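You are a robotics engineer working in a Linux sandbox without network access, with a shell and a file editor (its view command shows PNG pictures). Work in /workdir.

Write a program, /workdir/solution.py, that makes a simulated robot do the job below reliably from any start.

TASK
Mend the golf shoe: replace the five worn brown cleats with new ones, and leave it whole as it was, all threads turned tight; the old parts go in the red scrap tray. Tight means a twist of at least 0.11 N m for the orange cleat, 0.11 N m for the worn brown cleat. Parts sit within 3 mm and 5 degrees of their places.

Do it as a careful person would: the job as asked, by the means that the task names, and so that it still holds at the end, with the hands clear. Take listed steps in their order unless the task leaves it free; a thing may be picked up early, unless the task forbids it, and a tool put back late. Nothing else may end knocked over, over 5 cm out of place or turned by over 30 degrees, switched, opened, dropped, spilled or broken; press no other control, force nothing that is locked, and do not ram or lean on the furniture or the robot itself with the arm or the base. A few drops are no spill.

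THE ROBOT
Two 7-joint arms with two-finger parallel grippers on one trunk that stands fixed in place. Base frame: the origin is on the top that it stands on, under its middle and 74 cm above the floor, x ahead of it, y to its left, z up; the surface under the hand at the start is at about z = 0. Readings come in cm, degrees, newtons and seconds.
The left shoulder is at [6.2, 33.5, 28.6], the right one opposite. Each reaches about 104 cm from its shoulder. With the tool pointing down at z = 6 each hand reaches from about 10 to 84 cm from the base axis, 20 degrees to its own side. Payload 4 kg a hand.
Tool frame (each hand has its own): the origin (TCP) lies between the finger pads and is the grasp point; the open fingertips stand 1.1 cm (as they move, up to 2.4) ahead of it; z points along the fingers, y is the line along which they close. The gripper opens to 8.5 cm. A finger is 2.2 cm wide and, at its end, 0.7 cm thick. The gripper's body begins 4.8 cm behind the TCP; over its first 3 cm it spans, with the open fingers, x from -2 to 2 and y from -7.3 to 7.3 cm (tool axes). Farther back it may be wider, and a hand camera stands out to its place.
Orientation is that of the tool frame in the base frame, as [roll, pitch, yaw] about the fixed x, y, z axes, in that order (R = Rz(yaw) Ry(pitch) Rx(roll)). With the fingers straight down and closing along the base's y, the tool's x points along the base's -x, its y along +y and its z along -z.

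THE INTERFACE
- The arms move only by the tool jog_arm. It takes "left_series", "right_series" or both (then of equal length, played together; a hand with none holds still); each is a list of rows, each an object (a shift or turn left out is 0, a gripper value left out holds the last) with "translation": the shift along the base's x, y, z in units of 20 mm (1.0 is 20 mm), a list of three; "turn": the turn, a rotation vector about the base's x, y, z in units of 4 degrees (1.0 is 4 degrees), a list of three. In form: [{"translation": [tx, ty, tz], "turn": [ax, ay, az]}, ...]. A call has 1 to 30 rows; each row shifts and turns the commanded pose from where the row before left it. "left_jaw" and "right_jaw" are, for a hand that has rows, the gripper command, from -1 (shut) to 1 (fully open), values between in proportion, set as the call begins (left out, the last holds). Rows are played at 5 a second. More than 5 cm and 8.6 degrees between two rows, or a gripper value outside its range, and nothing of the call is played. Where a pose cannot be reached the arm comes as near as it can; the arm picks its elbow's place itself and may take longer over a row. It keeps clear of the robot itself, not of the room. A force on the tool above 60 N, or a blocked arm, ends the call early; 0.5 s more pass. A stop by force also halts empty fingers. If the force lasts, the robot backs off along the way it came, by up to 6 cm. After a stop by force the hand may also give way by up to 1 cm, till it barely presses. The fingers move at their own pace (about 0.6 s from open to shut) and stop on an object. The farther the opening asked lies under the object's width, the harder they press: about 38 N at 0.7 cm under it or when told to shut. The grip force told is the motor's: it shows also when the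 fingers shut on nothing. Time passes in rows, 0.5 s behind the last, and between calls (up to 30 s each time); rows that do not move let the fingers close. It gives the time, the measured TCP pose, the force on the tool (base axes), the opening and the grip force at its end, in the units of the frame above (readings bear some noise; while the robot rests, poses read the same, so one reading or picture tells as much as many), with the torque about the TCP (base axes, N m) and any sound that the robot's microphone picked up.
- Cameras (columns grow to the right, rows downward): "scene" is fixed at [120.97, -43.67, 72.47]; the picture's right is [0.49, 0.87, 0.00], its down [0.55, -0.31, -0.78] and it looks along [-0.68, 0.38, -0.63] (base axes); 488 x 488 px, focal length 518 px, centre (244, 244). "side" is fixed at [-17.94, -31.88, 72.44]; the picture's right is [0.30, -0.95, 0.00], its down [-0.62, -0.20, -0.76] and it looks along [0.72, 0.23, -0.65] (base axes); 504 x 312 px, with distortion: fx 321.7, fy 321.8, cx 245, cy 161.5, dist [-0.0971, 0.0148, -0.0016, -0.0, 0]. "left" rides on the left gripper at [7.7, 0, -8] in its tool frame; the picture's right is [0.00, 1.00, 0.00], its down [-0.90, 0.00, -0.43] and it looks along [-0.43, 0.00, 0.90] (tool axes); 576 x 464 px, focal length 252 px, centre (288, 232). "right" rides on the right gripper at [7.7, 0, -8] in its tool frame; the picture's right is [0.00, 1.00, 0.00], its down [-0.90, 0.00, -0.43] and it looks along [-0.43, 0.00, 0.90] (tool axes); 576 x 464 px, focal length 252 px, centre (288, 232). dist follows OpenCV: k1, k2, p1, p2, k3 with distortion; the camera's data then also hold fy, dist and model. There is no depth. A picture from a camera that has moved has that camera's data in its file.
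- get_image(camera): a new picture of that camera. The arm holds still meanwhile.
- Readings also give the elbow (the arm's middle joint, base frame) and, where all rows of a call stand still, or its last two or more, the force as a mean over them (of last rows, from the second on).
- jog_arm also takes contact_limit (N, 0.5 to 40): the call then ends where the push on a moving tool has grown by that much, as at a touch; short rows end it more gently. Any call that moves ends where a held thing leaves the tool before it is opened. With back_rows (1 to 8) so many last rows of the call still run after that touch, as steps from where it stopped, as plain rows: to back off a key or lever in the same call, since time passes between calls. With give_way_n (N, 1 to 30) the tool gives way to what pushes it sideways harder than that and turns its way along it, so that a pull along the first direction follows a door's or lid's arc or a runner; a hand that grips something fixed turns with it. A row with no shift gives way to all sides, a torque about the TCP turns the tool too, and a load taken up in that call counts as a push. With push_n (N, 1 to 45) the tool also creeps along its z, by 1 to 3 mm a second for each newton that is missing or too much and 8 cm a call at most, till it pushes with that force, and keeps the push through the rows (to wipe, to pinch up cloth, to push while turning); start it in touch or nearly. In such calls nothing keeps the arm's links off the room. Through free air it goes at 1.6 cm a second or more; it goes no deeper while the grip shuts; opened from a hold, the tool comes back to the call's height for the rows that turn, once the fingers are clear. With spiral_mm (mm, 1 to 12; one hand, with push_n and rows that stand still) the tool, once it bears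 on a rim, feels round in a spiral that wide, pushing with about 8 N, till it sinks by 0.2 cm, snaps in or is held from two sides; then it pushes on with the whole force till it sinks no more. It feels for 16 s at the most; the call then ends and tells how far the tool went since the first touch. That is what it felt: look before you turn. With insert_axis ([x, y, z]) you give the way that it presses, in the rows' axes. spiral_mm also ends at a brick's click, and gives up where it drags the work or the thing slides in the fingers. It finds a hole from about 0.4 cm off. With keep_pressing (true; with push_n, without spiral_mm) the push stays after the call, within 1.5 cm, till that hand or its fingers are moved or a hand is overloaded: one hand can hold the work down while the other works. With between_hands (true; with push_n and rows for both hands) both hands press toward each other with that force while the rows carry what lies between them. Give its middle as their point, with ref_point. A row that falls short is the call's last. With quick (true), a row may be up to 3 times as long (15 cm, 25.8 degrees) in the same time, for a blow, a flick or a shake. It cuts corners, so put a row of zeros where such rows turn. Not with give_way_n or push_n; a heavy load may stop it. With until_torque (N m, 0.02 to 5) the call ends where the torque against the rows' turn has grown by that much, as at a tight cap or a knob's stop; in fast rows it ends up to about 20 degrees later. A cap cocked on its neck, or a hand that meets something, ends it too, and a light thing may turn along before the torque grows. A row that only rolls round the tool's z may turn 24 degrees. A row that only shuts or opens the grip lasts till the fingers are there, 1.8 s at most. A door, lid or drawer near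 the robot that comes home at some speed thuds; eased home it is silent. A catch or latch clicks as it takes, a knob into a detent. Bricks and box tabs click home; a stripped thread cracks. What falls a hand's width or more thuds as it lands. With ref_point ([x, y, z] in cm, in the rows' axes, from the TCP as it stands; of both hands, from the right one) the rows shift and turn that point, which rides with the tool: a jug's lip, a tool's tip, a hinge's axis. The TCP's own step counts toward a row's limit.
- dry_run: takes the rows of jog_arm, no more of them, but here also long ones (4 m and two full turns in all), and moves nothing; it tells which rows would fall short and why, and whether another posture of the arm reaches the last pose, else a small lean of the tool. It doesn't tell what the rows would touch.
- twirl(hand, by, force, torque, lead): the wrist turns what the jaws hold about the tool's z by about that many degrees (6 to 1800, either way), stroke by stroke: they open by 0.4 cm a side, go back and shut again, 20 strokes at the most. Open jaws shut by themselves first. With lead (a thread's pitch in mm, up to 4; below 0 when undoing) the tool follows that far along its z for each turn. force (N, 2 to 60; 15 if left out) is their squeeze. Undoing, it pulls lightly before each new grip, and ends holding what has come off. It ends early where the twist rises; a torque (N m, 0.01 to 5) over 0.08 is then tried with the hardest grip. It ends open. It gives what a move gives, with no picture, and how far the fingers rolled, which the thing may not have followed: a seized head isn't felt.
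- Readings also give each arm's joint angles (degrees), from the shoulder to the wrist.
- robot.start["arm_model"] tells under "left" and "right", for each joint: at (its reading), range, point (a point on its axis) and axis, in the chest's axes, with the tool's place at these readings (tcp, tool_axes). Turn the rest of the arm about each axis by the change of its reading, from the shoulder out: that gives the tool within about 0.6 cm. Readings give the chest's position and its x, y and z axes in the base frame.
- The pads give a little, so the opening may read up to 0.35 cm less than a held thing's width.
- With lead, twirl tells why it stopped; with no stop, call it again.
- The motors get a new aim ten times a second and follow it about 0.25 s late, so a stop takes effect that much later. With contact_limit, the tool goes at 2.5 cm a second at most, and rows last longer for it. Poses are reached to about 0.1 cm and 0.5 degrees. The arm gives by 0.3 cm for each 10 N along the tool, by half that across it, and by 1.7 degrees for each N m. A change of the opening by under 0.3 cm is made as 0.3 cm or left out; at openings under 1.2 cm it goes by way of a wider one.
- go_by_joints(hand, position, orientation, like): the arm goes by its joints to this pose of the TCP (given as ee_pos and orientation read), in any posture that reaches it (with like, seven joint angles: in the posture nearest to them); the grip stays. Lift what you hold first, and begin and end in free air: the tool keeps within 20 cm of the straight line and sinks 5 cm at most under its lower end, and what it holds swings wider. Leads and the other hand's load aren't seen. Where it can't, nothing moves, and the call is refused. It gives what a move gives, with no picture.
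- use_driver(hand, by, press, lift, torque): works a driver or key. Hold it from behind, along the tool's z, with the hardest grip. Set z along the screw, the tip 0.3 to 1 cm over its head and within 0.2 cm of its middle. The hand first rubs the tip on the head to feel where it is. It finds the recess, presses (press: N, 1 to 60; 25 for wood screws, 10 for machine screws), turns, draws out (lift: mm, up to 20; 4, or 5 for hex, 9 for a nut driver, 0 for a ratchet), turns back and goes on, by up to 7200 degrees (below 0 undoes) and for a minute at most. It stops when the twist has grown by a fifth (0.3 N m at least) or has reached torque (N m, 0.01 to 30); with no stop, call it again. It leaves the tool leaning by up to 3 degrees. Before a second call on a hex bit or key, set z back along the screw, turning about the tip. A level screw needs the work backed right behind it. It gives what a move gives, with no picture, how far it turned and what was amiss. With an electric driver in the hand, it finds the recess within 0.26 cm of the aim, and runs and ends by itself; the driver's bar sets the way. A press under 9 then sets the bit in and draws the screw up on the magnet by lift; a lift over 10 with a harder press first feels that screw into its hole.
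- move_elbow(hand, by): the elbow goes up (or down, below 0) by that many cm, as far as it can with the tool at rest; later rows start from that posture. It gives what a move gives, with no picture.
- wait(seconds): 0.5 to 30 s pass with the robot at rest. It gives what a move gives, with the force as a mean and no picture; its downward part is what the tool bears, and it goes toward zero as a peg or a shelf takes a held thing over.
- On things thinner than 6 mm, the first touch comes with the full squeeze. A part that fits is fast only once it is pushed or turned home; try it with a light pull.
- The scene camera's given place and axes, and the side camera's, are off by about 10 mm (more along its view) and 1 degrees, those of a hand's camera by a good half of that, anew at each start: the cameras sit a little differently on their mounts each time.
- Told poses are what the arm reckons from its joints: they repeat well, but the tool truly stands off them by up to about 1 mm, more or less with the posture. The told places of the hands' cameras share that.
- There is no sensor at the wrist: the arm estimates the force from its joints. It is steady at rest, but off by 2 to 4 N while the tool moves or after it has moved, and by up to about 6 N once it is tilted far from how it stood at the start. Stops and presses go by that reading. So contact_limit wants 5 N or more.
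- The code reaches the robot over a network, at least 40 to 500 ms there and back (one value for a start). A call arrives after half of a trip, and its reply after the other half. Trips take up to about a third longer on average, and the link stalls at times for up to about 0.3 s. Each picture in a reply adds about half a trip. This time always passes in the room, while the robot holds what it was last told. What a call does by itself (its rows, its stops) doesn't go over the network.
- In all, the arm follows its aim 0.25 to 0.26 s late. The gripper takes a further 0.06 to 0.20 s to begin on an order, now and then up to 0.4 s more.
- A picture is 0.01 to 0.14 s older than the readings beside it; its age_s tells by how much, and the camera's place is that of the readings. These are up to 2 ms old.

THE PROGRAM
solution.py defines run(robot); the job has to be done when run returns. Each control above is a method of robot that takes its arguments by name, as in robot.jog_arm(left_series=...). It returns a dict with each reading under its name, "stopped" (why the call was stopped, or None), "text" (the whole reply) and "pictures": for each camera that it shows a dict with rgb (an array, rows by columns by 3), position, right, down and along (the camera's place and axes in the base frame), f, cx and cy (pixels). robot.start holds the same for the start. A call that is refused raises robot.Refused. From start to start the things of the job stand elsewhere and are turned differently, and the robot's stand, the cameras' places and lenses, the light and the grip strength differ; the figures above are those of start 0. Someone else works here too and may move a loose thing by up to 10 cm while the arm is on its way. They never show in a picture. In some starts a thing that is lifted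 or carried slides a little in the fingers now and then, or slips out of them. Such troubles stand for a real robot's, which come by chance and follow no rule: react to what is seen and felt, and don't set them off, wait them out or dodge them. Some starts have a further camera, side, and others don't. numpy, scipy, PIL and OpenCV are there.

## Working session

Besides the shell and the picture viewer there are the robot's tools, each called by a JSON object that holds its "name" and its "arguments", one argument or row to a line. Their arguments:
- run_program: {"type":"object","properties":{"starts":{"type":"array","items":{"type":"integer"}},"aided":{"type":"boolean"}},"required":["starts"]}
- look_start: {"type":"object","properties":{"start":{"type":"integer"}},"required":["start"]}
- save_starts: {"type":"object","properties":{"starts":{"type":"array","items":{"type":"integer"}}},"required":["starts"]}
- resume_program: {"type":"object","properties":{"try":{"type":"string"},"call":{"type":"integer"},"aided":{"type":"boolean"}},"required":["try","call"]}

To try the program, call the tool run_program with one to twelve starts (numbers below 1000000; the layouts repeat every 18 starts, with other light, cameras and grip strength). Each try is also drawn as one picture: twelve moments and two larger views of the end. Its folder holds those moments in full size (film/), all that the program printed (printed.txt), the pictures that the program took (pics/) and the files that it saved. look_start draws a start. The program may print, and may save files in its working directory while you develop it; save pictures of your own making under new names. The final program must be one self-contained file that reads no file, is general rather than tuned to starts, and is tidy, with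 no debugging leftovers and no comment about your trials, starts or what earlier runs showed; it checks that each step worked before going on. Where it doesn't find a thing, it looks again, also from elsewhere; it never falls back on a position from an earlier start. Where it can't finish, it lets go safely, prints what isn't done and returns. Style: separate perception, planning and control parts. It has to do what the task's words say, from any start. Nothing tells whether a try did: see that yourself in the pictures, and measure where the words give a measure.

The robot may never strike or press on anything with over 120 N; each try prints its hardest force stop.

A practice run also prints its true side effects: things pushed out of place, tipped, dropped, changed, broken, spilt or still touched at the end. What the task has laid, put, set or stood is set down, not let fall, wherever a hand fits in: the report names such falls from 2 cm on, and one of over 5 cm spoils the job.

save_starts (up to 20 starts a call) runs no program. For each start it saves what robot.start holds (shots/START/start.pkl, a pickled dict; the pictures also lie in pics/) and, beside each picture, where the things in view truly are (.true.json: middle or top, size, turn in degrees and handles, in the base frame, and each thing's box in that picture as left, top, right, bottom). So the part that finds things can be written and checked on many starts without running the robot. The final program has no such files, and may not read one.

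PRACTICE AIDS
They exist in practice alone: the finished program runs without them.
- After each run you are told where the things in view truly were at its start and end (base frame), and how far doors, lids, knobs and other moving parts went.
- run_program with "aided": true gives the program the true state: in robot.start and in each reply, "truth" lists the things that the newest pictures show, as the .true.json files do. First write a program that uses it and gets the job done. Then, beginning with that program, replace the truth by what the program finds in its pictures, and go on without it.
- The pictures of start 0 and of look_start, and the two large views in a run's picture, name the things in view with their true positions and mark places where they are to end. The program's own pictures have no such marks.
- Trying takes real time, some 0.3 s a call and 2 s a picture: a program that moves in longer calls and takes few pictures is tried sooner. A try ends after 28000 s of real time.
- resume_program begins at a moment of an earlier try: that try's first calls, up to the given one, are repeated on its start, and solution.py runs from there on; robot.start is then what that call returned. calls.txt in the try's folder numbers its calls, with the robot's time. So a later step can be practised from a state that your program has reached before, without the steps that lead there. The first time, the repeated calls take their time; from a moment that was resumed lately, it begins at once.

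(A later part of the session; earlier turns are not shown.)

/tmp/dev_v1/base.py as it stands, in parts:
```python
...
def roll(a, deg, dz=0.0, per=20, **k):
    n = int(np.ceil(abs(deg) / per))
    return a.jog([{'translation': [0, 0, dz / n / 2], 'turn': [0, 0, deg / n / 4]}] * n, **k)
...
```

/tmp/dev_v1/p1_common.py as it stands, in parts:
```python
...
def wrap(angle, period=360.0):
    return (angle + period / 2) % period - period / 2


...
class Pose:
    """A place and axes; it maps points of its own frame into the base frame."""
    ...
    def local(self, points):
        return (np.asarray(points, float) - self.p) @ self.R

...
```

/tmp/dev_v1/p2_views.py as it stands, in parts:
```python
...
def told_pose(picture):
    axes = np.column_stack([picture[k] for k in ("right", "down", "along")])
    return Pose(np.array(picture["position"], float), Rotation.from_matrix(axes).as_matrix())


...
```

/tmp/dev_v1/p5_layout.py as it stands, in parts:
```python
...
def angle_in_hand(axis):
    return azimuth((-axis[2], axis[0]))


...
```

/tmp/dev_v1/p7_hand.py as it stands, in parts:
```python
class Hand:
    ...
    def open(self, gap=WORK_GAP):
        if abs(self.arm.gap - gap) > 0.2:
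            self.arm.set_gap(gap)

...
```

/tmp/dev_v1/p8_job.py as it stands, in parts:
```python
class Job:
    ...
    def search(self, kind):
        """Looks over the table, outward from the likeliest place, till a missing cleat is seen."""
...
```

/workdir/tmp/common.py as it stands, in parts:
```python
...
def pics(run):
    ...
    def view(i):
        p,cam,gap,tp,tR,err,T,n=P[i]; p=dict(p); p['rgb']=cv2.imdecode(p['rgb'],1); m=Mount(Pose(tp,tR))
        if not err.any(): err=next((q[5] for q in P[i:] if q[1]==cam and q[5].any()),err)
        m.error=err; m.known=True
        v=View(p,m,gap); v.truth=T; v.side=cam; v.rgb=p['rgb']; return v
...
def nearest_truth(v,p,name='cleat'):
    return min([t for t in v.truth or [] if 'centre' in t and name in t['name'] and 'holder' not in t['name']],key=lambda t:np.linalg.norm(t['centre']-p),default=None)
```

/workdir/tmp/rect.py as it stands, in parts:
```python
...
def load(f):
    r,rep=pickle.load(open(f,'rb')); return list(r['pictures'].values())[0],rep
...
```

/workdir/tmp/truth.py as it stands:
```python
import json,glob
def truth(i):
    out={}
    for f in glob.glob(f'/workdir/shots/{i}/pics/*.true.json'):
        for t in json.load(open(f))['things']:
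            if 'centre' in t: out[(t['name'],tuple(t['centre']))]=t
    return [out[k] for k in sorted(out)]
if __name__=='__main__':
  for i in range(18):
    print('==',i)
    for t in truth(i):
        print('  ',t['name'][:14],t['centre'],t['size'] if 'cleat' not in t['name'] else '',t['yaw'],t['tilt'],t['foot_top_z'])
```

```bash
cd /workdir && cat > tmp/t14.py <<'EOF'
exec(open('/workdir/tmp/common.py').read())
import re
num=r'\[([^\]]*)\]'
arr=lambda s: np.array([float(x) for x in s.split()])
D=[]
for run in sorted(glob.glob('/workdir/runs/014_*'))+['/workdir/runs/013_start9']:
    run=os.path.basename(run); view,L=pics(run); last=None; lines=open(f'/workdir/runs/{run}/debug.txt').read().split('\n')
    for ln in lines:
        m=re.search(r' pic (\d+) ',ln)
        if m: last=int(m[1])
        m=re.search(r'find_in_hand <'+num+' ax'+num+r' y(-?\d+)> -> \(<'+num+' ax'+num+r' y(-?\d+)> ([\d.]+)',ln)
        if m:
            v=view(last); c=v.tool((0,0,2.1)); t=nearest_truth(v,c)
            if t is None or np.linalg.norm(t['centre']-c)>2: print(run,last,'no truth',m[7]); continue
            # true axis: in the tool's xz plane with the told tilt
            got=angle_in_hand(arr(m[5])); exp=angle_in_hand(arr(m[2]))
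            A=np.arange(-180,180,0.5); ax=np.c_[np.sin(np.radians(A)),0*A,-np.cos(np.radians(A))]
            tl=np.degrees(np.arccos(np.clip((ax@v.tool.R.T)[:,2],-1,1))); err=abs(tl-t['tilt'])
            cand=A[(err<=np.roll(err,1))&(err<=np.roll(err,-1))]
            D.append(dict(run=run,i=last,P=view.P[last],exp=(arr(m[1]),arr(m[2])),got=(arr(m[4]),got,float(m[7])),cand=cand,tc=v.tool.local(t['centre']),tilt=t['tilt'],err=v.mount.error))
pickle.dump(D,open('/workdir/tmp/inhand.pkl','wb'))
print(len(D))
for d in D:
    e=angle_in_hand(d['exp'][1]); a=min(d['cand'],key=lambda c:abs(wrap(c-e)))
    ax=np.array([np.sin(np.radians(a)),0,-np.cos(np.radians(a))])
    tp=d['tc']+0.22*ax
    if d['run'] in('014_start8',) and d['i']>60: continue
    bad=abs(wrap(d['got'][1]-a))>4 or np.linalg.norm(d['got'][0]-tp)>0.3 or d['got'][2]<0.93
    if bad: print(d['run'],d['i'],'exp',d['exp'][0],'%.0f'%e,'true',tp,d['cand'],'got',d['got'][0],'%.0f %.2f'%d['got'][1:])
EOF
export OMP_NUM_THREADS=1; python tmp/t14.py
```

```text
433
014_start0 37 exp [ 0.03 -0.    2.04] 10 true [-0.11  0.05  2.05] [10.] got [-0.09  0.01  2.06] 18 0.98
014_start0 38 exp [-0.09  0.01  2.06] 18 true [-0.12  0.13  2.09] [ 9.5 25.5] got [-0.08  0.02  2.06] 18 0.98
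014_start0 41 exp [0.   0.02 2.04] 1 true [-0.09 -0.06  2.15] [0.] got [0.05 0.02 1.95] 3 0.92
014_start0 70 exp [-0.29 -0.    1.97] 63 true [-0.53  0.09  2.25] [-117.   63.] got [-0.38  0.02  2.01] 55 0.95
014_start0 71 exp [-0.38  0.02  2.01] 55 true [-0.47 -0.09  2.09] [47.  62.5] got [-0.37  0.03  2.07] 64 0.98
014_start1 24 exp [-0.02 -0.06  2.02] 1 true [ 0.02 -0.13  2.08] [-1.  1.] got [-0.01 -0.04  2.02] 7 0.96
014_start1 26 exp [-0.01 -0.04  2.02] 7 true [-0.03 -0.09  2.06] [-1.  1.] got [-0.01 -0.05  2.02] 6 0.96
014_start1 27 exp [-0.01 -0.05  2.02] 6 true [ 0.08 -0.13  2.1 ] [ 0. 12.] got [ 0.   -0.05  1.99] 2 0.95
014_start1 30 exp [-0.   -0.05  2.07] 3 true [ 0.02 -0.11  2.02] [-1.  1.] got [-0.02 -0.05  2.08] 6 0.97
014_start1 32 exp [-0.02 -0.05  2.08] 6 true [ 0.02 -0.1   2.04] [-1.  1.] got [-0.01 -0.05  2.07] 5 0.97
014_start1 33 exp [-0.01 -0.05  2.07] 5 true [ 0.02 -0.1   2.03] [-1.  1.] got [-0.01 -0.04  2.07] 7 0.96
014_start1 36 exp [ 0.01 -0.05  2.05] 4 true [ 0.08 -0.14  2.04] [-1.  1.] got [-0.02 -0.05  2.05] 6 0.96
014_start1 49 exp [ 0.38 -0.05  2.07] -30 true [ 0.2  -0.04  2.21] [-30.5 -28.5] got [ 0.17 -0.05  2.35] -30 0.92
014_start1 62 exp [0.07 0.   2.  ] 0 true [-0.12 -0.11  2.05] [0.] got [-0.12 -0.06  2.14] 6 0.93
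014_start1 63 exp [-0.12 -0.06  2.14] 6 true [-0.09  0.01  2.03] [ 0. 12.] got [-0.13 -0.06  2.14] 5 0.95
014_start1 65 exp [0.11 0.   1.92] -0 true [-0.1  -0.02  1.97] [0.] got [ 0.02 -0.06  1.97] 4 0.94
014_start1 76 exp [0.12 0.   2.07] 0 true [-0.13 -0.09  2.07] [0.] got [ 0.24 -0.05  1.58] 31 0.90
014_start1 80 exp [ 0.08 -0.06  1.97] -0 true [ 0.03 -0.13  2.1 ] [-0.5] got [-0.05 -0.06  2.13] 4 0.87
014_start10 54 exp [0.39 0.   1.92] -30 true [0.23 0.   2.07] [-31. -29.] got [ 0.14 -0.04  2.18] -33 0.92
014_start10 55 exp [ 0.14 -0.04  2.18] -33 true [ 0.26 -0.04  2.08] [-36.  -30.5] got [ 0.1  -0.02  2.24] -34 0.91
014_start10 80 exp [-0.77  0.    2.2 ] -117 true [-0.88 -0.16  2.33] [-117.] got [-1.19 -0.03  2.68] -131 0.89
014_start10 81 exp [-1.19 -0.03  2.68] -131 true [-0.85 -0.17  2.25] [-116.5   35.5] got [-2.68  0.    3.54] -82 0.48
014_start10 83 exp [-0.09  0.    1.88] -27 true [-0.17 -0.1   2.02] [-27. 153.] got [-0.19 -0.03  2.08] -31 0.92
014_start11 21 exp [ 0.05 -0.    1.98] -20 true [-0.05  0.21  2.06] [-20.] got [0.08 0.05 1.87] -12 0.83
014_start11 22 exp [0.08 0.05 1.87] -12 true [0.   0.06 2.05] [-20.  -4.] got [0.12 0.07 1.88] -19 0.97
014_start11 25 exp [-0.06  0.08  1.92] 3 true [-0.13  0.21  1.97] [-0.5  1. ] got [-0.12  0.08  1.97] 7 0.94
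014_start11 27 exp [-0.12  0.08  1.97] 7 true [-0.13  0.21  1.97] [-0.5  1. ] got [-0.1   0.07  1.95] 5 0.94
014_start11 28 exp [-0.1   0.07  1.95] 5 true [-0.1   0.17  1.94] [0.] got [-0.12  0.07  1.97] 5 0.94
014_start11 48 exp [0.43 0.   2.  ] -30 true [ 0.39 -0.19  1.98] [-30.] got [ 0.27 -0.02  2.24] 137 0.82
014_start11 50 exp [ 0.27 -0.02  2.24] 137 true [ 0.6  -0.18  2.23] [-29.5 124.5] got [ 0.22 -0.05  2.24] -29 0.96
014_start11 52 exp [ 0.22 -0.05  2.24] -29 true [ 0.34 -0.15  1.97] [-29.5] got [-0.14 -0.07  2.79] -36 0.87
014_start11 57 exp [-0.08 -0.    2.04] -0 true [0.24 0.03 2.07] [-1.  1.] got [-0.21  0.04  2.45] 165 0.75
014_start11 58 exp [-0.08 -0.    2.04] -0 true [0.22 0.05 2.01] [-1.  1.] got [-0.11  0.05  2.34] 161 0.73
014_start11 63 exp [ 0.08 -0.    2.01] 1 true [0.06 0.18 2.11] [-0.5  1.5] got [-0.06  0.07  2.09] 1 0.84
014_start11 64 exp [-0.06  0.07  2.09] 1 true [0.03 0.21 2.06] [-1.  1.] got [0.03 0.06 1.96] 9 0.88
014_start11 66 exp [0.03 0.06 1.96] 9 true [0.04 0.2  2.06] [-1.  1.] got [0.   0.05 2.01] 11 0.87
014_start11 67 exp [0.   0.05 2.01] 11 true [0.08 0.14 2.09] [-0.5 21.5] got [-0.15  0.07  2.23] 12 0.91
014_start11 69 exp [ 0.02 -0.    2.  ] -1 true [-0.05  0.18  2.07] [-1.5  0.5] got [-0.37  0.06  2.46] 8 0.92
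014_start11 70 exp [-0.37  0.06  2.46] 8 true [0.02 0.19 2.14] [-1. 17.] got [-0.38  0.07  2.47] 8 0.93
014_start11 72 exp [-0.01 -0.    1.99] 0 true [-0.01  0.23  2.04] [0.] got [-0.18  0.06  2.22] 6 0.93
014_start11 73 exp [-0.18  0.06  2.22] 6 true [-0.01  0.15  2.1 ] [-1.  1.] got [-0.1   0.06  2.11] 10 0.87
014_start11 75 exp [-0.1   0.06  2.11] 10 true [-0.01  0.15  2.09] [-1.  1.] got [-0.09  0.06  2.08] 11 0.88
014_start11 76 exp [-0.09  0.06  2.08] 11 true [-0.04  0.2   2.06] [ 0.5 22.5] got [-0.26  0.06  2.35] 7 0.92
014_start11 79 exp [-0.08  0.07  2.01] 2 true [-0.09  0.2   2.05] [0.5] got [-0.1   0.05  2.01] 10 0.88
014_start11 81 exp [-0.1   0.05  2.01] 10 true [-0.09  0.2   2.04] [0.5] got [-0.09  0.06  2.  ] 10 0.88
014_start11 82 exp [-0.09  0.06  2.  ] 10 true [-0.06  0.23  2.05] [ 0. 20.] got [-0.29  0.06  2.29] 8 0.93
014_start11 85 exp [0.   0.06 2.01] 2 true [-0.05  0.16  2.1 ] [0.] got [0.01 0.06 1.96] 10 0.88
014_start11 87 exp [0.01 0.06 1.96] 10 true [-0.06  0.15  2.1 ] [0.] got [0.05 0.06 1.91] 9 0.88
014_start11 88 exp [0.05 0.06 1.91] 9 true [0.05 0.14 2.03] [-0.5 19.5] got [-0.01  0.06  2.06] 0 0.92
014_start11 91 exp [-0.05  0.06  2.01] 2 true [-0.04  0.17  2.06] [-1.  1.] got [-0.08  0.05  2.04] 9 0.88
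014_start11 93 exp [-0.08  0.05  2.04] 9 true [-0.03  0.17  2.06] [-1.  1.] got [-0.02  0.06  1.94] 9 0.88
014_start11 94 exp [-0.02  0.06  1.94] 9 true [0.01 0.1  2.1 ] [ 0. 18.] got [-0.17  0.06  2.2 ] 2 0.91
014_start11 96 exp [ 0.04 -0.    2.07] 0 true [0.05 0.21 2.18] [0.] got [-0.24  0.06  2.4 ] 8 0.92
014_start11 97 exp [-0.24  0.06  2.4 ] 8 true [-0.01  0.16  2.12] [ 0. 16.] got [-0.28  0.05  2.46] 9 0.91
014_start11 99 exp [ 0.06 -0.    1.97] -0 true [0.05 0.14 1.99] [0.] got [-0.    0.06  1.99] 6 0.94
014_start11 100 exp [-0.    0.06  1.99] 6 true [0.01 0.21 2.06] [0.5] got [-0.03  0.05  2.03] 8 0.88
014_start11 102 exp [-0.03  0.05  2.03] 8 true [0.   0.21 2.05] [0.5] got [0.01 0.06 1.96] 8 0.88
014_start11 103 exp [0.01 0.06 1.96] 8 true [-0.03  0.15  2.06] [ 0. 16.] got [-0.04  0.07  2.06] 5 0.93
014_start11 106 exp [-0.03  0.06  1.98] 2 true [-0.04  0.2   1.98] [-1.  1.] got [-0.01  0.07  1.91] 9 0.89
014_start11 108 exp [-0.01  0.07  1.91] 9 true [-0.04  0.2   1.98] [0.] got [-0.    0.06  1.91] 9 0.89
014_start11 109 exp [-0.    0.06  1.91] 9 true [-0.05  0.18  2.06] [ 0.5 18.5] got [-0.14  0.06  2.14] 2 0.92
014_start11 111 exp [ 0.09 -0.    1.9 ] -0 true [0.02 0.09 1.99] [0.] got [-0.15  0.06  2.17] 6 0.93
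014_start11 112 exp [-0.15  0.06  2.17] 6 true [0.04 0.1  1.96] [-0.5 13.5] got [-0.11  0.06  2.12] 7 0.92
014_start11 114 exp [ 0.05 -0.    2.07] -1 true [0.02 0.12 2.07] [-1.5  0.5] got [-0.17  0.06  2.3 ] 5 0.93
014_start11 115 exp [-0.17  0.06  2.3 ] 5 true [0.03 0.16 2.15] [-0.5  1.5] got [-0.08  0.06  2.16] 9 0.87
014_start11 117 exp [-0.08  0.06  2.16] 9 true [0.02 0.16 2.14] [-0.5  1.5] got [-0.16  0.05  2.25] 10 0.87
014_start11 118 exp [-0.16  0.05  2.25] 10 true [0.1  0.14 2.12] [-0.5 19.5] got [-0.21  0.07  2.35] 7 0.93
014_start11 121 exp [-0.01  0.06  2.  ] 3 true [-0.04  0.16  2.09] [0.] got [-0.    0.06  1.96] 7 0.88
014_start11 123 exp [-0.    0.06  1.96] 7 true [-0.04  0.15  2.08] [0.] got [-0.11  0.06  2.1 ] 9 0.87
014_start11 124 exp [-0.11  0.06  2.1 ] 9 true [0.01 0.16 2.05] [ 0. 18.] got [-0.1   0.08  2.13] 5 0.93
014_start11 127 exp [-0.    0.07  2.  ] 2 true [0.03 0.14 2.09] [-1.  1.] got [-0.03  0.06  2.02] 10 0.89
014_start11 129 exp [-0.03  0.06  2.02] 10 true [0.02 0.13 2.1 ] [-1.  1.] got [-0.02  0.06  2.01] 9 0.88
014_start11 130 exp [-0.02  0.06  2.01] 9 true [0.05 0.14 2.11] [-0.5 17.5] got [-0.22  0.06  2.31] 5 0.92
014_start11 132 exp [ 0.01 -0.    2.05] 0 true [-0.04  0.11  2.16] [-3.  3.] got [-0.14  0.06  2.26] 4 0.92
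014_start11 133 exp [-0.14  0.06  2.26] 4 true [0.03 0.19 2.07] [-2.  2.] got [-0.06  0.06  2.13] 9 0.89
014_start11 135 exp [-0.06  0.06  2.13] 9 true [0.03 0.19 2.16] [-2.  2.] got [-0.05  0.04  2.1 ] 10 0.89
014_start11 136 exp [-0.05  0.04  2.1 ] 10 true [0.12 0.17 2.13] [-0.5 19.5] got [-0.14  0.06  2.27] 5 0.92
014_start11 138 exp [ 0.06 -0.    1.94] -0 true [-0.05  0.15  2.  ] [0.] got [-0.25  0.06  2.2 ] 3 0.92
014_start11 139 exp [-0.25  0.06  2.2 ] 3 true [-0.07  0.15  1.96] [0.] got [-0.11  0.07  1.99] 9 0.89
014_start11 141 exp [-0.11  0.07  1.99] 9 true [-0.08  0.15  1.96] [0.] got [-0.1   0.06  1.96] 9 0.88
014_start11 144 exp [ 0.08 -0.    1.99] -0 true [0.04 0.13 2.08] [-1.  1.] got [-0.1   0.07  2.17] 5 0.92
014_start11 145 exp [-0.1   0.07  2.17] 5 true [0.01 0.14 2.08] [-1.  1.] got [-0.06  0.06  2.13] 10 0.87
014_start11 147 exp [-0.06  0.06  2.13] 10 true [0.   0.14 2.09] [-1.  1.] got [-0.03  0.04  2.07] 11 0.86
014_start11 148 exp [-0.03  0.04  2.07] 11 true [0.15 0.14 2.07] [-0.5 21.5] got [-0.13  0.06  2.24] 10 0.90
014_start11 150 exp [ 0.12 -0.    2.08] 0 true [0.09 0.15 2.12] [-1.  1.] got [-0.01  0.05  2.2 ] 2 0.92
014_start11 151 exp [-0.01  0.05  2.2 ] 2 true [0.05 0.13 2.12] [-1.  1.] got [-0.01  0.05  2.16] 10 0.88
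014_start11 153 exp [-0.01  0.05  2.16] 10 true [0.04 0.13 2.12] [-1.  1.] got [0.03 0.05 2.11] 10 0.88
014_start11 154 exp [0.03 0.05 2.11] 10 true [0.14 0.16 2.19] [ 0. 20.] got [0.02 0.06 2.15] 6 0.93
014_start11 157 exp [0.03 0.06 1.93] 2 true [0.01 0.14 1.98] [0.5] got [0.08 0.05 1.85] 4 0.89
014_start11 170 exp [-0.51  0.08  2.01] 43 true [-0.39  0.04  2.22] [39.5 45.5] got [-0.58  0.1   2.09] 42 0.90
014_start11 172 exp [-0.14 -0.    1.94] -0 true [0.2  0.08 2.04] [0.] got [-0.21  0.03  2.26] 164 0.73
014_start11 173 exp [-0.14 -0.    1.94] -0 true [0.2  0.06 2.01] [-1.  1.] got [-0.16  0.02  2.18] 164 0.75
014_start11 178 exp [ 0.06 -0.    2.  ] 0 true [0.15 0.16 2.03] [0.] got [-0.13  0.06  2.27] 1 0.85
014_start11 179 exp [-0.13  0.06  2.27] 1 true [0.05 0.12 2.07] [0.] got [-0.09  0.07  2.23] 7 0.92
014_start11 181 exp [-0.09  0.07  2.23] 7 true [0.05 0.13 2.05] [0.] got [-0.06  0.07  2.21] 7 0.92
014_start11 185 exp [0.02 0.08 1.94] 2 true [-0.02  0.15  2.01] [-0.5] got [0.03 0.06 1.93] 4 0.92
014_start11 197 exp [-0.66 -0.    2.09] 52 true [-0.6   0.17  2.21] [50. 54.] got [-0.76  0.08  2.26] 45 0.92
014_start11 204 exp [-0.83  0.1   2.05] 40 true [-0.79  0.01  2.3 ] [37.5 41.5] got [-1.03  0.12  2.25] 43 0.90
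014_start11 206 exp [-0.1 -0.   2. ] 0 true [0.21 0.12 2.12] [0.] got [-0.15  0.05  2.26] 166 0.71
014_start11 207 exp [-0.1 -0.   2. ] 0 true [0.22 0.07 2.05] [-1.  1.] got [-0.1   0.02  2.24] 163 0.74
014_start11 212 exp [-0.13 -0.    2.06] 0 true [0.16 0.17 2.12] [0.] got [-0.19  0.02  2.45] 159 0.76
014_start11 213 exp [-0.13 -0.    2.06] 0 true [0.19 0.15 2.1 ] [-1.  1.] got [-0.4   0.03  2.69] 163 0.72
014_start11 218 exp [-0.14 -0.    2.06] -1 true [0.16 0.02 2.15] [-0.5] got [-0.21  0.04  2.39] 166 0.73
014_start11 219 exp [-0.14 -0.    2.06] -1 true [0.1  0.01 2.06] [-1.5  0.5] got [-0.34  0.1   2.48] 25 0.84
014_start11 221 exp [-0.34  0.1   2.48] 25 true [0.11 0.01 2.07] [-1.5  0.5] got [-0.4   0.1   2.55] 26 0.84
014_start11 222 exp [-0.4   0.1   2.55] 26 true [0.27 0.05 2.22] [ 0. 52.] got [-0.55  0.12  2.76] 26 0.86
014_start11 229 exp [-0.05 -0.    2.03] 0 true [0.27 0.1  2.09] [0.] got [-0.18  0.03  2.49] 164 0.73
014_start11 230 exp [-0.05 -0.    2.03] 0 true [0.23 0.07 2.12] [-1.  1.] got [-0.16  0.03  2.48] 164 0.74
014_start11 235 exp [-0.05 -0.    2.06] 0 true [0.19 0.12 2.1 ] [0.] got [-0.1   0.03  2.36] 161 0.77
014_start11 236 exp [-0.05 -0.    2.06] 0 true [0.28 0.11 2.11] [0.] got [-0.17  0.03  2.45] 161 0.80
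014_start11 238 exp [-0.17  0.03  2.45] 161 true [0.27 0.12 2.11] [0.] got [-0.24  0.03  2.58] 160 0.79
014_start11 239 exp [-0.17  0.03  2.45] 161 true [-0.17  0.23  2.26] [-38.   0.] got [-0.24  0.02  2.61] 162 0.80
014_start11 244 exp [ 0.05 -0.    2.01] -0 true [-0.11  0.14  2.1 ] [0.] got [-0.05  0.07  2.1 ] 1 0.92
014_start11 245 exp [-0.05  0.07  2.1 ] 1 true [-0.03  0.17  2.13] [0.] got [-0.14  0.07  2.22] 3 0.89
014_start11 255 exp [-0.56 -0.    2.07] 45 true [-0.49  0.29  2.27] [45.5] got [-0.58  0.07  2.07] 49 0.96
014_start11 256 exp [-0.58  0.07  2.07] 49 true [-0.53  0.21  2.13] [46. 52.] got [-0.79  0.07  2.39] 49 0.88
014_start11 258 exp [-0.01 -0.    2.  ] -1 true [-0.1   0.2   2.02] [-0.5] got [-0.22  0.07  2.22] 5 0.86
014_start11 259 exp [-0.22  0.07  2.22] 5 true [-0.08  0.13  2.04] [-1.  1.] got [-0.21  0.06  2.25] 5 0.92
014_start12 26 exp [-0.14  0.    2.  ] 0 true [-0.11  0.02  2.02] [0.] got [-0.07 -0.03  2.07] -5 0.97
014_start12 40 exp [-0.09  0.    1.93] -0 true [-0.07 -0.16  1.96] [0.] got [-0.05 -0.01  1.96] -6 0.94
014_start12 51 exp [-0.06 -0.    2.06] 0 true [0.06 0.06 2.09] [0.] got [ 0.01 -0.03  2.11] -5 0.96
014_start12 52 exp [ 0.01 -0.03  2.11] -5 true [-0.03  0.05  2.11] [0.] got [ 0.01 -0.04  2.13] -5 0.97
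014_start12 64 exp [-0.5  0.   2. ] 30 true [-0.27 -0.07  2.09] [29. 31.] got [-0.41 -0.03  2.13] 22 0.97
014_start12 65 exp [-0.41 -0.03  2.13] 22 true [-0.26 -0.07  2.11] [14. 30.] got [-0.46  0.    2.17] 25 0.95
014_start12 67 exp [-0.28  0.    2.  ] -1 true [-0.04 -0.12  1.99] [-0.5] got [-0.16 -0.01  2.06] -8 0.95
014_start12 68 exp [-0.16 -0.01  2.06] -8 true [-0.18 -0.14  2.01] [-14.5  -0.5] got [-0.17 -0.01  2.08] -8 0.94
014_start12 70 exp [-0.15  0.    1.96] 1 true [ 0.01 -0.13  2.  ] [-0.5  1.5] got [-0.04 -0.02  2.  ] -6 0.95
014_start12 71 exp [-0.04 -0.02  2.  ] -6 true [-0.02 -0.1   2.07] [-13.5   0.5] got [-0.25 -0.01  2.27] -7 0.93
014_start12 73 exp [-0.11  0.    1.93] 1 true [ 0.06 -0.1   2.  ] [0.5] got [-0.03 -0.    1.98] -7 0.96
014_start12 74 exp [-0.03 -0.    1.98] -7 true [ 0.02 -0.1   2.01] [-14.   0.] got [-0.03 -0.03  2.  ] -8 0.93
014_start12 76 exp [-0.19  0.    2.03] 1 true [ 0.04 -0.12  2.04] [0.5] got [-0.08 -0.01  2.09] -8 0.95
014_start12 77 exp [-0.08 -0.01  2.09] -8 true [-0.06 -0.12  2.03] [-16.   0.] got [-0.09 -0.02  2.1 ] -7 0.94
014_start12 79 exp [-0.16  0.    1.94] 0 true [-0.02 -0.1   2.01] [0.] got [-0.04 -0.03  1.98] -6 0.95
014_start12 80 exp [-0.04 -0.03  1.98] -6 true [-0.01  0.07  2.  ] [0.] got [-0.   -0.04  2.03] -4 0.97
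014_start12 93 exp [-0.1   0.    1.99] -0 true [ 0.03 -0.09  2.08] [0.] got [-0.04 -0.01  2.01] -9 0.96
014_start12 94 exp [-0.04 -0.01  2.01] -9 true [ 0.   -0.18  2.01] [-16.5  -0.5] got [-0.06 -0.    2.03] -9 0.96
014_start12 96 exp [-0.19  0.    2.  ] 0 true [ 0.03 -0.09  2.07] [0.] got [-0.09 -0.01  2.03] -9 0.95
014_start12 97 exp [-0.09 -0.01  2.03] -9 true [-0.13 -0.09  2.05] [-17.5   0.5] got [-0.11 -0.01  2.04] -10 0.95
014_start12 99 exp [-0.12  0.    1.93] 0 true [ 0.01 -0.1   1.97] [0.] got [-0.03 -0.01  1.97] -8 0.94
014_start12 100 exp [-0.03 -0.01  1.97] -8 true [ 0.   -0.08  1.95] [-16.   0.] got [-0.05 -0.01  1.99] -9 0.95
014_start12 102 exp [-0.2   0.    1.96] 0 true [-0.01 -0.08  2.06] [0.] got [-0.11 -0.01  1.98] -9 0.95
014_start12 103 exp [-0.11 -0.01  1.98] -9 true [-0.07 -0.05  2.02] [-17.5   0.5] got [-0.12 -0.01  2.  ] -9 0.95
014_start12 105 exp [-0.15  0.    2.02] 0 true [ 0.01 -0.09  2.1 ] [0.] got [-0.06 -0.01  2.06] -6 0.95
014_start12 106 exp [-0.06 -0.01  2.06] -6 true [ 0.02 -0.07  2.08] [-12.5  -0.5] got [-0.07 -0.01  2.09] -7 0.95
014_start12 108 exp [-0.11  0.    2.  ] 0 true [ 0.12 -0.13  2.03] [0.] got [ 0.01 -0.01  2.03] -9 0.96
014_start12 109 exp [ 0.01 -0.01  2.03] -9 true [ 0.07 -0.1   2.09] [-18.   0.] got [-0.   -0.02  2.05] -9 0.95
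014_start12 111 exp [-0.17  0.    1.98] 1 true [-0.01 -0.09  1.98] [0.5] got [-0.08 -0.01  2.02] -8 0.96
014_start12 112 exp [-0.08 -0.01  2.02] -8 true [-0.02 -0.1   1.98] [-16.   0.] got [-0.1  -0.01  2.03] -9 0.95
014_start12 114 exp [-0.17  0.    2.08] 0 true [ 0.03 -0.07  2.14] [-1.  1.] got [-0.06 -0.01  2.13] -6 0.95
014_start12 115 exp [-0.06 -0.01  2.13] -6 true [-0.06 -0.08  2.13] [-12.   0.] got [-0.07 -0.01  2.14] -7 0.94
014_start12 117 exp [-0.18  0.    1.93] 1 true [-0.03 -0.11  1.92] [0.5] got [-0.1  -0.    1.97] -7 0.95
014_start12 118 exp [-0.1  -0.    1.97] -7 true [ 0.02 -0.05  1.99] [-15.5   0.5] got [-0.13 -0.01  2.01] -8 0.95
014_start12 120 exp [-0.09  0.    1.98] -0 true [ 0.08 -0.05  2.04] [-1.  1.] got [ 0.04 -0.01  2.02] -8 0.96
014_start12 121 exp [ 0.04 -0.01  2.02] -8 true [ 0.1  -0.1   2.07] [-16.5  -0.5] got [-0.   -0.02  2.07] -9 0.95
014_start12 123 exp [-0.14  0.    2.01] 1 true [ 0.   -0.1   2.06] [0.] got [-0.05 -0.01  2.04] -7 0.96
014_start12 124 exp [-0.05 -0.01  2.04] -7 true [-0.05 -0.05  2.12] [-14.   0.] got [-0.06 -0.01  2.05] -9 0.95
014_start12 126 exp [-0.21  0.    1.99] 0 true [-0.01 -0.07  2.  ] [0.] got [-0.09 -0.01  2.04] -7 0.95
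014_start12 127 exp [-0.09 -0.01  2.04] -7 true [ 0.01 -0.04  1.97] [-15.5   0.5] got [-0.09 -0.02  2.06] -9 0.96
014_start12 129 exp [-0.16  0.    1.95] 0 true [ 0.04 -0.07  2.04] [0.] got [-0.07 -0.    1.99] -7 0.96
014_start12 130 exp [-0.07 -0.    1.99] -7 true [-0.05 -0.07  1.99] [-14.   0.] got [-0.09 -0.01  2.02] -9 0.95
014_start12 132 exp [-0.2   0.    1.99] 0 true [ 0.04 -0.15  2.02] [0.] got [-0.04 -0.01  2.04] -9 0.96
014_start12 133 exp [-0.04 -0.01  2.04] -9 true [-0.06 -0.08  2.07] [-17.5   0.5] got [-0.05 -0.01  2.04] -9 0.95
014_start12 135 exp [-0.17  0.    1.99] 1 true [-0.   -0.11  2.01] [0.] got [-0.03 -0.    2.01] -7 0.96
014_start12 136 exp [-0.03 -0.    2.01] -7 true [-0.02 -0.11  2.02] [-14.   0.] got [-0.04 -0.01  2.03] -9 0.96
014_start12 138 exp [-0.21  0.    1.9 ] 1 true [ 0.05 -0.11  1.96] [0.] got [-0.09 -0.02  1.94] -7 0.95
014_start12 139 exp [-0.09 -0.02  1.94] -7 true [-0.03 -0.11  1.99] [-15.5   0.5] got [-0.11 -0.01  1.96] -9 0.95
014_start12 141 exp [-0.16  0.    1.97] 0 true [ 0.01 -0.11  2.02] [0.] got [-0.05 -0.01  2.03] -7 0.95
014_start12 142 exp [-0.05 -0.01  2.03] -7 true [ 0.03 -0.07  2.06] [-14.5  -0.5] got [-0.08 -0.01  2.05] -7 0.95
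014_start12 144 exp [-0.15  0.    2.03] 0 true [ 0.09 -0.05  2.13] [0.] got [-0.01 -0.01  2.07] -8 0.96
014_start12 145 exp [-0.01 -0.01  2.07] -8 true [ 0.03 -0.16  2.06] [-16.   0.] got [-0.01 -0.01  2.08] -9 0.95
014_start12 147 exp [-0.17  0.    1.99] -0 true [ 0.04 -0.13  2.06] [0.] got [-0.03 -0.01  2.03] -8 0.95
014_start12 148 exp [-0.03 -0.01  2.03] -8 true [-0.03 -0.14  2.04] [-14.5  -0.5] got [-0.04 -0.01  2.04] -10 0.96
014_start12 150 exp [-0.21  0.    2.  ] 1 true [-0.11 -0.03  2.02] [0.5] got [-0.21 -0.01  2.02] -6 0.95
014_start12 151 exp [-0.21 -0.01  2.02] -6 true [-0.16  0.06  2.08] [0.] got [-0.18 -0.03  2.05] -6 0.96
014_start14 43 exp [-0.04  0.09  2.  ] 1 true [-0.13  0.07  1.97] [0.] got [-0.04  0.05  1.98] 3 0.89
014_start14 59 exp [-0.96 -0.    2.21] -135 true [-0.96  0.08  2.16] [-134.5] got [-1.19  0.04  2.48] -135 0.74
014_start14 60 exp [-0.96 -0.    2.21] -135 true [-0.93  0.1   2.16] [-135.] got [-1.14  0.04  2.43] -139 0.77
014_start14 68 exp [-0.92 -0.    2.16] -117 true [-0.89  0.13  2.12] [-117.] got [-1.24  0.04  2.65] -126 0.86
014_start14 69 exp [-1.24  0.04  2.65] -126 true [-0.92  0.2   2.22] [-116.5   45.5] got [-2.49  0.01  3.48] -95 0.44
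014_start14 79 exp [-1.01 -0.    2.31] -117 true [-0.98  0.07  2.23] [-117.] got [-1.49  0.04  2.93] -127 0.86
014_start14 80 exp [-1.49  0.04  2.93] -127 true [-1.11  0.18  2.35] [-117.5   44.5] got [-2.74  0.02  3.65] -89 0.46
014_start14 98 exp [-0.45 -0.    1.99] 30 true [-0.31  0.21  2.1 ] [30.] got [-0.37  0.08  2.05] 35 0.97
014_start14 99 exp [-0.37  0.08  2.05] 35 true [-0.17  0.08  2.13] [30.5 38.5] got [-0.4   0.08  2.08] 28 0.98
014_start16 23 exp [ 0.06 -0.    2.11] -20 true [0.03 0.09 2.1 ] [-20.] got [0.35 0.05 1.62] -16 0.91
014_start16 24 exp [0.35 0.05 1.62] -16 true [ 0.1  -0.01  2.1 ] [-20.5 -10.5] got [0.36 0.06 1.67] -23 0.95
014_start16 37 exp [ 0.02 -0.    2.08] -10 true [-0.03  0.04  2.11] [-10.5] got [-0.05  0.06  2.07] -4 0.96
014_start16 38 exp [-0.05  0.06  2.07] -4 true [-0.01  0.09  2.08] [-10.  10.] got [0.1  0.04 1.97] -11 0.90
014_start16 40 exp [0.1  0.04 1.97] -11 true [-0.01  0.09  2.11] [-10.  10.] got [0.09 0.03 1.99] -10 0.90
014_start16 49 exp [-0.4   0.    2.02] 58 true [-0.52  0.02  1.93] [57.5] got [-0.53  0.05  2.03] 48 0.97
014_start16 50 exp [-0.53  0.05  2.03] 48 true [-0.61 -0.01  1.87] [39. 57.] got [-0.58  0.04  2.06] 49 0.97
014_start16 53 exp [-0.03  0.04  2.09] 0 true [-0.04  0.06  2.08] [0.] got [0.09 0.02 1.91] 4 0.91
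014_start16 68 exp [-0.31 -0.    2.04] 31 true [-0.35 -0.07  2.04] [30.5] got [-0.42  0.06  2.06] 36 0.98
014_start16 69 exp [-0.42  0.06  2.06] 36 true [-0.45 -0.04  2.03] [30.5 40.5] got [-0.43  0.06  2.08] 36 0.98
014_start16 84 exp [-0.55 -0.    2.06] 45 true [-0.6  -0.06  2.08] [44. 46.] got [-0.61  0.06  2.07] 41 0.97
014_start16 85 exp [-0.61  0.06  2.07] 41 true [-0.7  -0.02  2.  ] [37.5 45.5] got [-0.62  0.07  2.08] 43 0.97
014_start16 96 exp [-0.89  0.    2.22] -117 true [-0.94  0.06  2.23] [-117.] got [-1.25  0.03  2.6 ] -134 0.82
014_start16 97 exp [-1.25  0.03  2.6 ] -134 true [-0.94  0.12  2.18] [-117.   29.] got [-2.84  0.04  3.55] -87 0.48
014_start16 100 exp [-0.09  0.03  2.06] -31 true [-0.19  0.08  2.08] [-33.5 -27.5] got [-0.13  0.05  2.04] -29 0.93
014_start16 115 exp [-0.85  0.    2.3 ] 23 true [-1.03 -0.03  2.3 ] [24.5 66. ] got [-0.94  0.04  2.31] 36 0.97
014_start16 116 exp [-0.94  0.04  2.31] 36 true [-0.9   0.09  2.29] [25. 47.] got [-0.95  0.04  2.29] 32 0.96
014_start17 21 exp [-0.13 -0.    1.95] -20 true [0.   0.06 2.04] [-20.] got [-0.06  0.    2.07] -18 0.92
014_start17 25 exp [-0.07 -0.    2.07] 3 true [0.03 0.01 2.03] [0.] got [-0.07 -0.    2.09] 5 0.96
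014_start17 35 exp [0.32 0.   1.96] -31 true [ 0.47 -0.13  2.  ] [-30.5] got [0.59 0.01 1.83] -29 0.92
014_start17 38 exp [-0.17  0.    1.95] 1 true [ 0.07 -0.01  2.  ] [0.] got [ 0.02 -0.01  1.97] 6 0.98
014_start17 52 exp [-0.12 -0.01  2.19] -17 true [-0.1  -0.01  2.11] [-20.5 -12.5] got [-0.14 -0.01  2.26] -21 0.92
014_start17 54 exp [-0.01 -0.    2.08] 0 true [-0.08 -0.04  2.13] [0.] got [-0.23 -0.02  2.31] 5 0.93
014_start17 55 exp [-0.23 -0.02  2.31] 5 true [0.01 0.02 2.13] [0.] got [-0.18 -0.01  2.3 ] 5 0.95
014_start17 65 exp [-0.05  0.    1.98] 0 true [-0.06 -0.04  2.01] [0.] got [-0.18 -0.02  2.23] 6 0.93
014_start17 66 exp [-0.18 -0.02  2.23] 6 true [-0.01 -0.06  1.99] [ 0. 12.] got [-0.22 -0.02  2.26] 8 0.95
014_start17 69 exp [ 0.04 -0.01  1.97] 3 true [0.07 0.07 1.97] [0.] got [ 0.16 -0.    1.87] 3 0.85
014_start17 80 exp [0.04 0.   2.07] -17 true [0.1  0.02 2.1 ] [-20. -14.] got [0.05 0.   2.06] -19 0.96
014_start17 82 exp [-0.19  0.    2.04] -0 true [0.06 0.02 2.15] [0.] got [-0.06 -0.    2.08] 5 0.97
014_start17 83 exp [-0.06 -0.    2.08] 5 true [0.03 0.01 2.04] [0.] got [-0.06  0.    2.08] 4 0.96
014_start2 25 exp [-0.18  0.    2.01] 30 true [-0.3   0.02  2.03] [30.] got [-0.3  -0.01  2.03] 36 0.98
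014_start2 26 exp [-0.3  -0.01  2.03] 36 true [-0.38  0.07  2.07] [30.5 42.5] got [-0.33 -0.03  2.05] 37 0.98
014_start2 46 exp [-0.04 -0.03  1.92] -1 true [-0.13 -0.14  1.99] [-1.  1.] got [-0.09 -0.02  1.92] 4 0.94
014_start2 62 exp [-0.01 -0.03  1.93] -0 true [-0.09 -0.14  2.06] [-1.  1.] got [-0.15 -0.02  2.13] 3 0.93
014_start3 41 exp [-0.01  0.01  2.01] 1 true [-0.15 -0.13  2.05] [0.5] got [ 0.14 -0.02  1.77] 5 0.90
014_start3 54 exp [ 0.05 -0.    2.06] 20 true [-0.28 -0.04  1.95] [20.] got [-0.11 -0.01  2.05] 29 0.98
014_start3 55 exp [-0.11 -0.01  2.05] 29 true [-0.18  0.01  1.99] [20. 38.] got [-0.11  0.    2.06] 33 0.97
014_start3 70 exp [-0.45 -0.    2.08] 52 true [-0.7   0.07  1.91] [52.] got [-0.6  0.   2.1] 43 0.97
014_start3 71 exp [-0.6  0.   2.1] 43 true [-0.72 -0.06  1.84] [34. 52.] got [-0.62  0.01  2.12] 44 0.95
014_start3 86 exp [-0.43 -0.    2.07] 52 true [-0.68  0.14  1.93] [51.5] got [-0.57 -0.    2.05] 45 0.98
014_start3 87 exp [-0.57 -0.    2.05] 45 true [-0.59  0.13  1.9 ] [39. 51.] got [-0.56  0.    2.04] 45 0.98
014_start4 25 exp [-0.02  0.    2.03] -20 true [ 0.02 -0.14  2.08] [-20.] got [ 0.21 -0.05  1.77] -15 0.92
014_start4 26 exp [ 0.21 -0.05  1.77] -15 true [-0.08 -0.13  2.04] [-20. -10.] got [ 0.23 -0.04  1.82] -23 0.95
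014_start4 43 exp [ 0.05 -0.03  2.06] -22 true [ 0.03 -0.01  2.05] [-23.5 -19.5] got [-0.16 -0.01  2.32] -22 0.90
014_start4 57 exp [ 0.89 -0.05  2.22] -32 true [ 0.7  -0.01  2.39] [-34. -30.] got [ 0.51 -0.02  2.71] -29 0.92
014_start4 117 exp [-0.96  0.    2.11] -117 true [-0.9  -0.1   2.27] [-117.] got [-1.24 -0.01  2.54] -119 0.92
014_start4 118 exp [-1.24 -0.01  2.54] -119 true [-0.93  0.    2.19] [-117.   59.] got [-1.17 -0.02  2.39] -119 0.88
014_start8 25 exp [0.25 0.   2.  ] -30 true [ 0.42 -0.12  1.95] [-30.] got [0.84 0.03 1.37] -30 0.94
014_start8 26 exp [0.84 0.03 1.37] -30 true [ 0.48 -0.11  1.91] [-30.] got [0.73 0.03 1.45] -34 0.92
014_start8 28 exp [-0.07  0.    1.94] -0 true [ 0.05 -0.04  1.92] [0.] got [-0.13  0.05  2.07] 0 0.92
014_start8 49 exp [0.43 0.   1.98] -30 true [0.23 0.02 2.04] [-29.5] got [0.06 0.03 2.63] 132 0.88
014_start8 51 exp [0.06 0.03 2.63] 132 true [0.55 0.09 2.23] [-29.5 114.5] got [-0.08  0.    2.52] -27 0.97
014_start8 53 exp [-0.08  0.    2.52] -27 true [0.27 0.01 2.03] [-30.5 -24.5] got [-0.13  0.04  2.78] 137 0.88
014_start8 55 exp [-0.13  0.04  2.78] 137 true [0.56 0.11 2.34] [-30. 124.] got [-0.09  0.01  2.54] -27 0.97
014_start8 57 exp [-0.09  0.01  2.54] -27 true [ 0.26 -0.01  2.13] [-30. -24.] got [-0.13  0.04  2.84] 135 0.89
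014_start8 59 exp [-0.13  0.04  2.84] 135 true [0.53 0.06 2.24] [-30. 118.] got [-0.09  0.    2.54] -27 0.97
013_start9 50 exp [-0.2  0.   2. ] 30 true [-0.34 -0.15  1.98] [30.] got [-0.36 -0.04  2.  ] 35 0.98
```

```bash
cd /workdir && cat > tmp/t15.py <<'EOF'
exec(open('/workdir/tmp/common.py').read())
for run in sorted(glob.glob('/workdir/runs/014_*')):
    run=os.path.basename(run); P=pickle.load(open(f'/workdir/runs/{run}/pics.pkl','rb'))[0]; prev=None; n=0
    for i,(p,cam,gap,tp,tR,err,T,c) in enumerate(P):
        tool=told_pose(p)@Pose(tp,tR)
        ts=[t for t in T or [] if 'centre' in t and 'cleat' in t['name'] and 'holder' not in t['name'] and np.linalg.norm(t['centre']-tool((0,0,2.1)))<2]
        if not (2.2<gap<2.7 and ts): prev=None; continue
        t=ts[0]; q=tool.local(t['centre'])
        A=np.arange(-180,180,0.5); ax=np.c_[np.sin(np.radians(A)),0*A,-np.cos(np.radians(A))]
        tl=np.degrees(np.arccos(np.clip((ax@tool.R.T)[:,2],-1,1))); e=abs(tl-t['tilt']); cand=A[(e<=np.roll(e,1))&(e<=np.roll(e,-1))]
        if prev:
            n+=1
            da=min(abs(wrap(a-b)) for a in cand for b in prev[1]); dp=q-prev[0]
            if da>2.5 or np.linalg.norm(dp)>0.27: print(run,i,t['name'][:4],'dp',dp,'da',da,'gap',gap,'z',tool.p[2].round(1))
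        prev=(q,cand)
EOF
export OMP_NUM_THREADS=1; python tmp/t15.py | awk '!/start8/ || c++<4' | head -50; grep -B6 "slipped" runs/014_start16/debug.txt | cut -c1-190 | head -30
```

```text
014_start11 239 oran dp [-0.3   0.11  0.1 ] da 0.0 gap 2.4 z 4.3
014_start14 102 oran dp [-0.29  0.05  0.  ] da 0.0 gap 2.43 z 17.6
014_start17 26 oran dp [0.54 0.02 0.07] da 0.5 gap 2.44 z 15.3
014_start3 90 oran dp [-0.05 -0.28 -0.04] da 1.0 gap 2.43 z 17.4
014_start4 31 oran dp [-0.28 -0.01  0.05] da 0.5 gap 2.38 z 15.4
 210   371s     < aim <[ 47.08 -24.28   0.94] ax[-0. -0.  1.] y139> new -> [ 0.09 -0.05  0.  ] [0.1]
 211   372s     feel [ 47.17 -24.33   2.94] short 0.09 F [-0.5  0.1  0.7]
 215   377s pic 43 [ 47.21 -24.4    5.85] gap 2.36 [('oran', [47.3, -24.4, 3.5], -162.0, 0)]
 215   377s < find_in_hand <[ 0.09 -0.    2.07] ax[ 0.01 -0.   -1.  ] y-47> -> (<[-0.    0.05  2.07] ax[-0.03 -0.   -1.  ] y-46> 0.97) [0.0]
 215   377s > start_thread 1
 217   380s   stopped: stopped in row 14 (right hand): the held thing left the tool; the commanded pose is now the measured one
 218   382s ! start_thread Trouble('the cleat has slipped out of the fingers')
--
 451   807s     < aim <[ 71.63 -26.11   0.94] ax[0. 0. 1.] y-9> new -> [-0.02  0.12 -0.  ] [0.1]
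 452   809s     feel [ 71.61 -25.99   2.94] short 0.14 F [-0.6  0.3  0. ]
 456   813s pic 87 [ 71.5  -26.09   5.72] gap 2.36 [('oran', [71.6, -26.0, 3.4], -69.0, 0)]
 456   813s < find_in_hand <[-0.04 -0.    2.04] ax[-0.   -0.01 -1.  ] y-45> -> (<[-0.12  0.07  2.06] ax[ 0.01 -0.   -1.  ] y-46> 0.95) [0.0]
 456   813s > start_thread 4
 458   817s   stopped: stopped in row 11 (right hand): the held thing left the tool; the commanded pose is now the measured one
 459   818s ! start_thread Trouble('the cleat has slipped out of the fingers')
```

```bash
cd /workdir && grep -n -B5 -A14 " pic 26 " runs/014_start17/debug.txt | cut -c1-190; grep -A32 "218   382s ! start_thread" runs/014_start16/debug.txt | cut -c1-170; tail -12 runs/014_start16/printed.txt; ls runs/014_start16
```

```text
94- 122   248s   pic 25 [61.21  5.88 17.53] gap 2.41 [('oran', [61.1, 5.8, 15.3], 121.0, 0)]
95- 122   248s   < find_in_hand <[-0.07 -0.    2.07] ax[ 0.05  0.   -1.  ] y-14> -> (<[-0.07 -0.    2.09] ax[ 0.08  0.   -1.  ] y-13> 0.96) [0.0]
96- 122   248s   > seat_stem [61.11  5.69 12.54]
97- 124   253s     stopped: stopped in row 8 (left hand): the force on the tool changed by as much as was asked; the commanded pose now li
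98- 124   253s     feel [61.15  5.74 14.73] short 0.69 F [-4.  -1.1  0.1]
99: 125   253s     pic 26 [60.94  5.44 15.31] gap 2.44 [('oran', [61.2, 5.7, 13.0], 147.0, 0)]
100- 125   253s     < find_again <[61.11  5.69 13.37] ax[0.06 0.06 1.  ] y61> new -> (<[61.18  5.73 13.37] ax[0.05 0.06 1.  ] y147> 0.95) [0.1]
101- 128   261s   < comes_away 0.25 -> False [0.0]
102- 129   263s > tighten 0 1
103- 133   275s     feel [61.11  5.69 15.26] short 0.08 F [-0.1  0.5  1.1]
104- 136   283s   < turn_on 0 <[61.11  5.69 16.59] ax[ 0.  0. -1.] y49> 150.00 2.00 -> 0.05 [0.0]
105- 136   283s   > is_tight 0
106- 139   289s       pic 27 [61.12  5.79 16.56] gap 3.18 [('oran', [61.2, 5.7, 12.7], -125.0, 0)]
107- 139   289s       < find_again <[61.11  5.69 12.99] ax[0. 0. 1.] y0> new -> (<[61.2   5.65 13.11] ax[ 0.01 -0.01  1.  ] y115> 0.98) [0.1]
108- 139   289s     < spin 0 -> 54.98 [0.4]
109- 140   292s       feel [61.11  5.69 15.12] short 0.14 F [ 0.   0.1 -0.2]
110- 143   297s     < turn_on 0 <[61.11  5.69 16.59] ax[ 0.  0. -1.] y-14> 25 2.00 -> 0.21 [0.0]
111- 145   300s       pic 28 [61.08  5.67 16.59] gap 3.26 [('oran', [61.2, 5.7, 12.7], -125.0, 0)]
112- 145   300s       < find_again <[61.11  5.69 12.99] ax[0. 0. 1.] y0> new -> (<[61.19  5.67 13.09] ax[ 0.02 -0.    1.  ] y115> 0.98) [0.0]
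113- 145   300s     < spin 0 -> 55.10 [0.3]
 218   382s ! start_thread Trouble('the cleat has slipped out of the fingers')
 218   382s > recover 
 220   383s   pic 44 [41.74 -6.35 18.94] gap 3.19 [('oran', [38.8, -5.7, 12.7], -5.0, 0)]
 220   383s > fetch new
 220   383s   > examine S(new [ 65.   -13.75   0.9 ] f1)
 224   388s     pic 45 [ 64.13 -18.65   9.89] gap 3.59 [('oran', [65.5, -14.3, 0.7], -61.0, 0)]
 228   396s     pic 46 [ 65.96 -15.16  10.24] gap 3.59 [('oran', [65.5, -14.3, 0.7], -61.0, 0)]
 228   396s     < find_cleat [ 65.5  -14.25   0.9 ] new -> (<[ 65.51 -14.25   0.98] ax[ 0. -0.  1.] y119> 0.93) [0.6]
 228   396s   < examine  -> <[ 65.51 -14.24   0.94] ax[ 0. -0.  1.] y119> [1.8]
 228   396s   > pick <[ 65.51 -14.24   0.94] ax[ 0. -0.  1.] y119> new 3.60
 232   408s       pic 47 [ 65.44 -19.52   4.82] gap 3.59 [('oran', [65.5, -14.3, 0.7], -61.0, 0)]
 232   408s       < find_again <[ 65.51 -14.24   0.94] ax[ 0. -0.  1.] y119> new -> (<[ 65.58 -14.12   0.95] ax[ 0.   -0.02  1.  ] y180> 0.93) [0.1]
 232   408s     < aim <[ 65.51 -14.24   0.94] ax[ 0. -0.  1.] y119> new -> [0.07 0.11 0.  ] [0.1]
 234   412s     feel [ 65.58 -15.81   2.58] short 0.10 F [-3.  -1.1  2.3]
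 234   412s     > take <[ 65.58 -14.12   0.94] ax[ 0. -0.  1.] y119> new <[ 65.58 -15.55   2.42] ax[-0.    0.85 -0.53] y90>
 235   412s         pic 48 [ 65.6  -15.84   2.68] gap 3.59 [('oran', [65.5, -14.3, 0.7], -61.0, 0)]
 235   412s         < find_again <[ 65.58 -14.12   0.94] ax[ 0. -0.  1.] y119> new -> (<[ 65.61 -14.14   0.95] ax[ 0.   -0.03  1.  ] y-121> 0.93) [0.1]
 235   412s       < aim <[ 65.58 -14.12   0.94] ax[ 0. -0.  1.] y119> new -> [ 0.04 -0.02  0.  ] [0.1]
 236   414s       feel [ 65.61 -15.57   2.42] short 0.14 F [-2.4 -0.3  2.7]
 240   419s pic 49 [ 65.56 -19.55   6.38] gap 2.43 [('oran', [65.6, -18.1, 4.7], -61.0, 0)]
 240   419s < find_in_hand <[-0.4   0.    2.02] ax[ 0.85 -0.   -0.53] y-46> -> (<[-0.53  0.05  2.03] ax[ 0.74 -0.   -0.67] y-41> 0.97) [0.1]
 240   419s > regrip 
 240   419s   > set_down 
 243   422s     pic 50 [ 70.53 -20.46   4.21] gap 2.43 [('oran', [70.5, -19.4, 2.3], -59.0, 9)]
 243   422s     < find_in_hand <[-0.53  0.05  2.03] ax[ 0.74 -0.   -0.67] y-41> -> (<[-0.58  0.04  2.06] ax[ 0.75 -0.   -0.66] y-41> 0.97) [0.0]
 244   423s     > lay_down <[ 70.55 -20.46   2.13] ax[-0.03  0.75 -0.66] y92> 1.00
 245   426s       stopped: stopped in row 11 (right hand): the force on the tool changed by as much as was asked; the commanded pose now 
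 245   426s       feel [ 70.55 -20.46   2.13] short 0.44 F [-2.5  0.1  2.6]
 247   429s   < set_down  -> . [1.5]
 248   433s   > take <[ 70.55 -19.29   0.94] ax[-0. -0.  1.] y122> new <[ 70.55 -19.29   2.94] ax[ 0.  0. -1.] y92>
 249   433s       pic 51 [ 70.57 -19.24   2.92] gap 3.59 [('oran', [70.6, -19.5, 0.7], -59.0, 0)]
 249   433s       < find_again <[ 70.55 -19.29   0.94] ax[-0. -0.  1.] y122> new -> (<[ 70.54 -19.44   0.94] ax[-0.01  0.    1.  ] y-179> 0.96) [0.1]
 249   433s     < aim <[ 70.55 -19.29   0.94] ax[-0. -0.  1.] y122> new -> [-0.01 -0.15 -0.  ] [0.1]
Setback: the cleat has turned in the fingers
Setback: the cleat has slipped out of the fingers
Setback: the cleat has moved
Setback: the cleat has slipped out of the fingers
Done: all cleats are new and tight, the worn ones are in the tray.
calls 656 pics 127 sim 1177s real 1074s cpu 124s
calls.txt
debug.txt
film
film.png
pics
pics.pkl
printed.txt
solution.py
```

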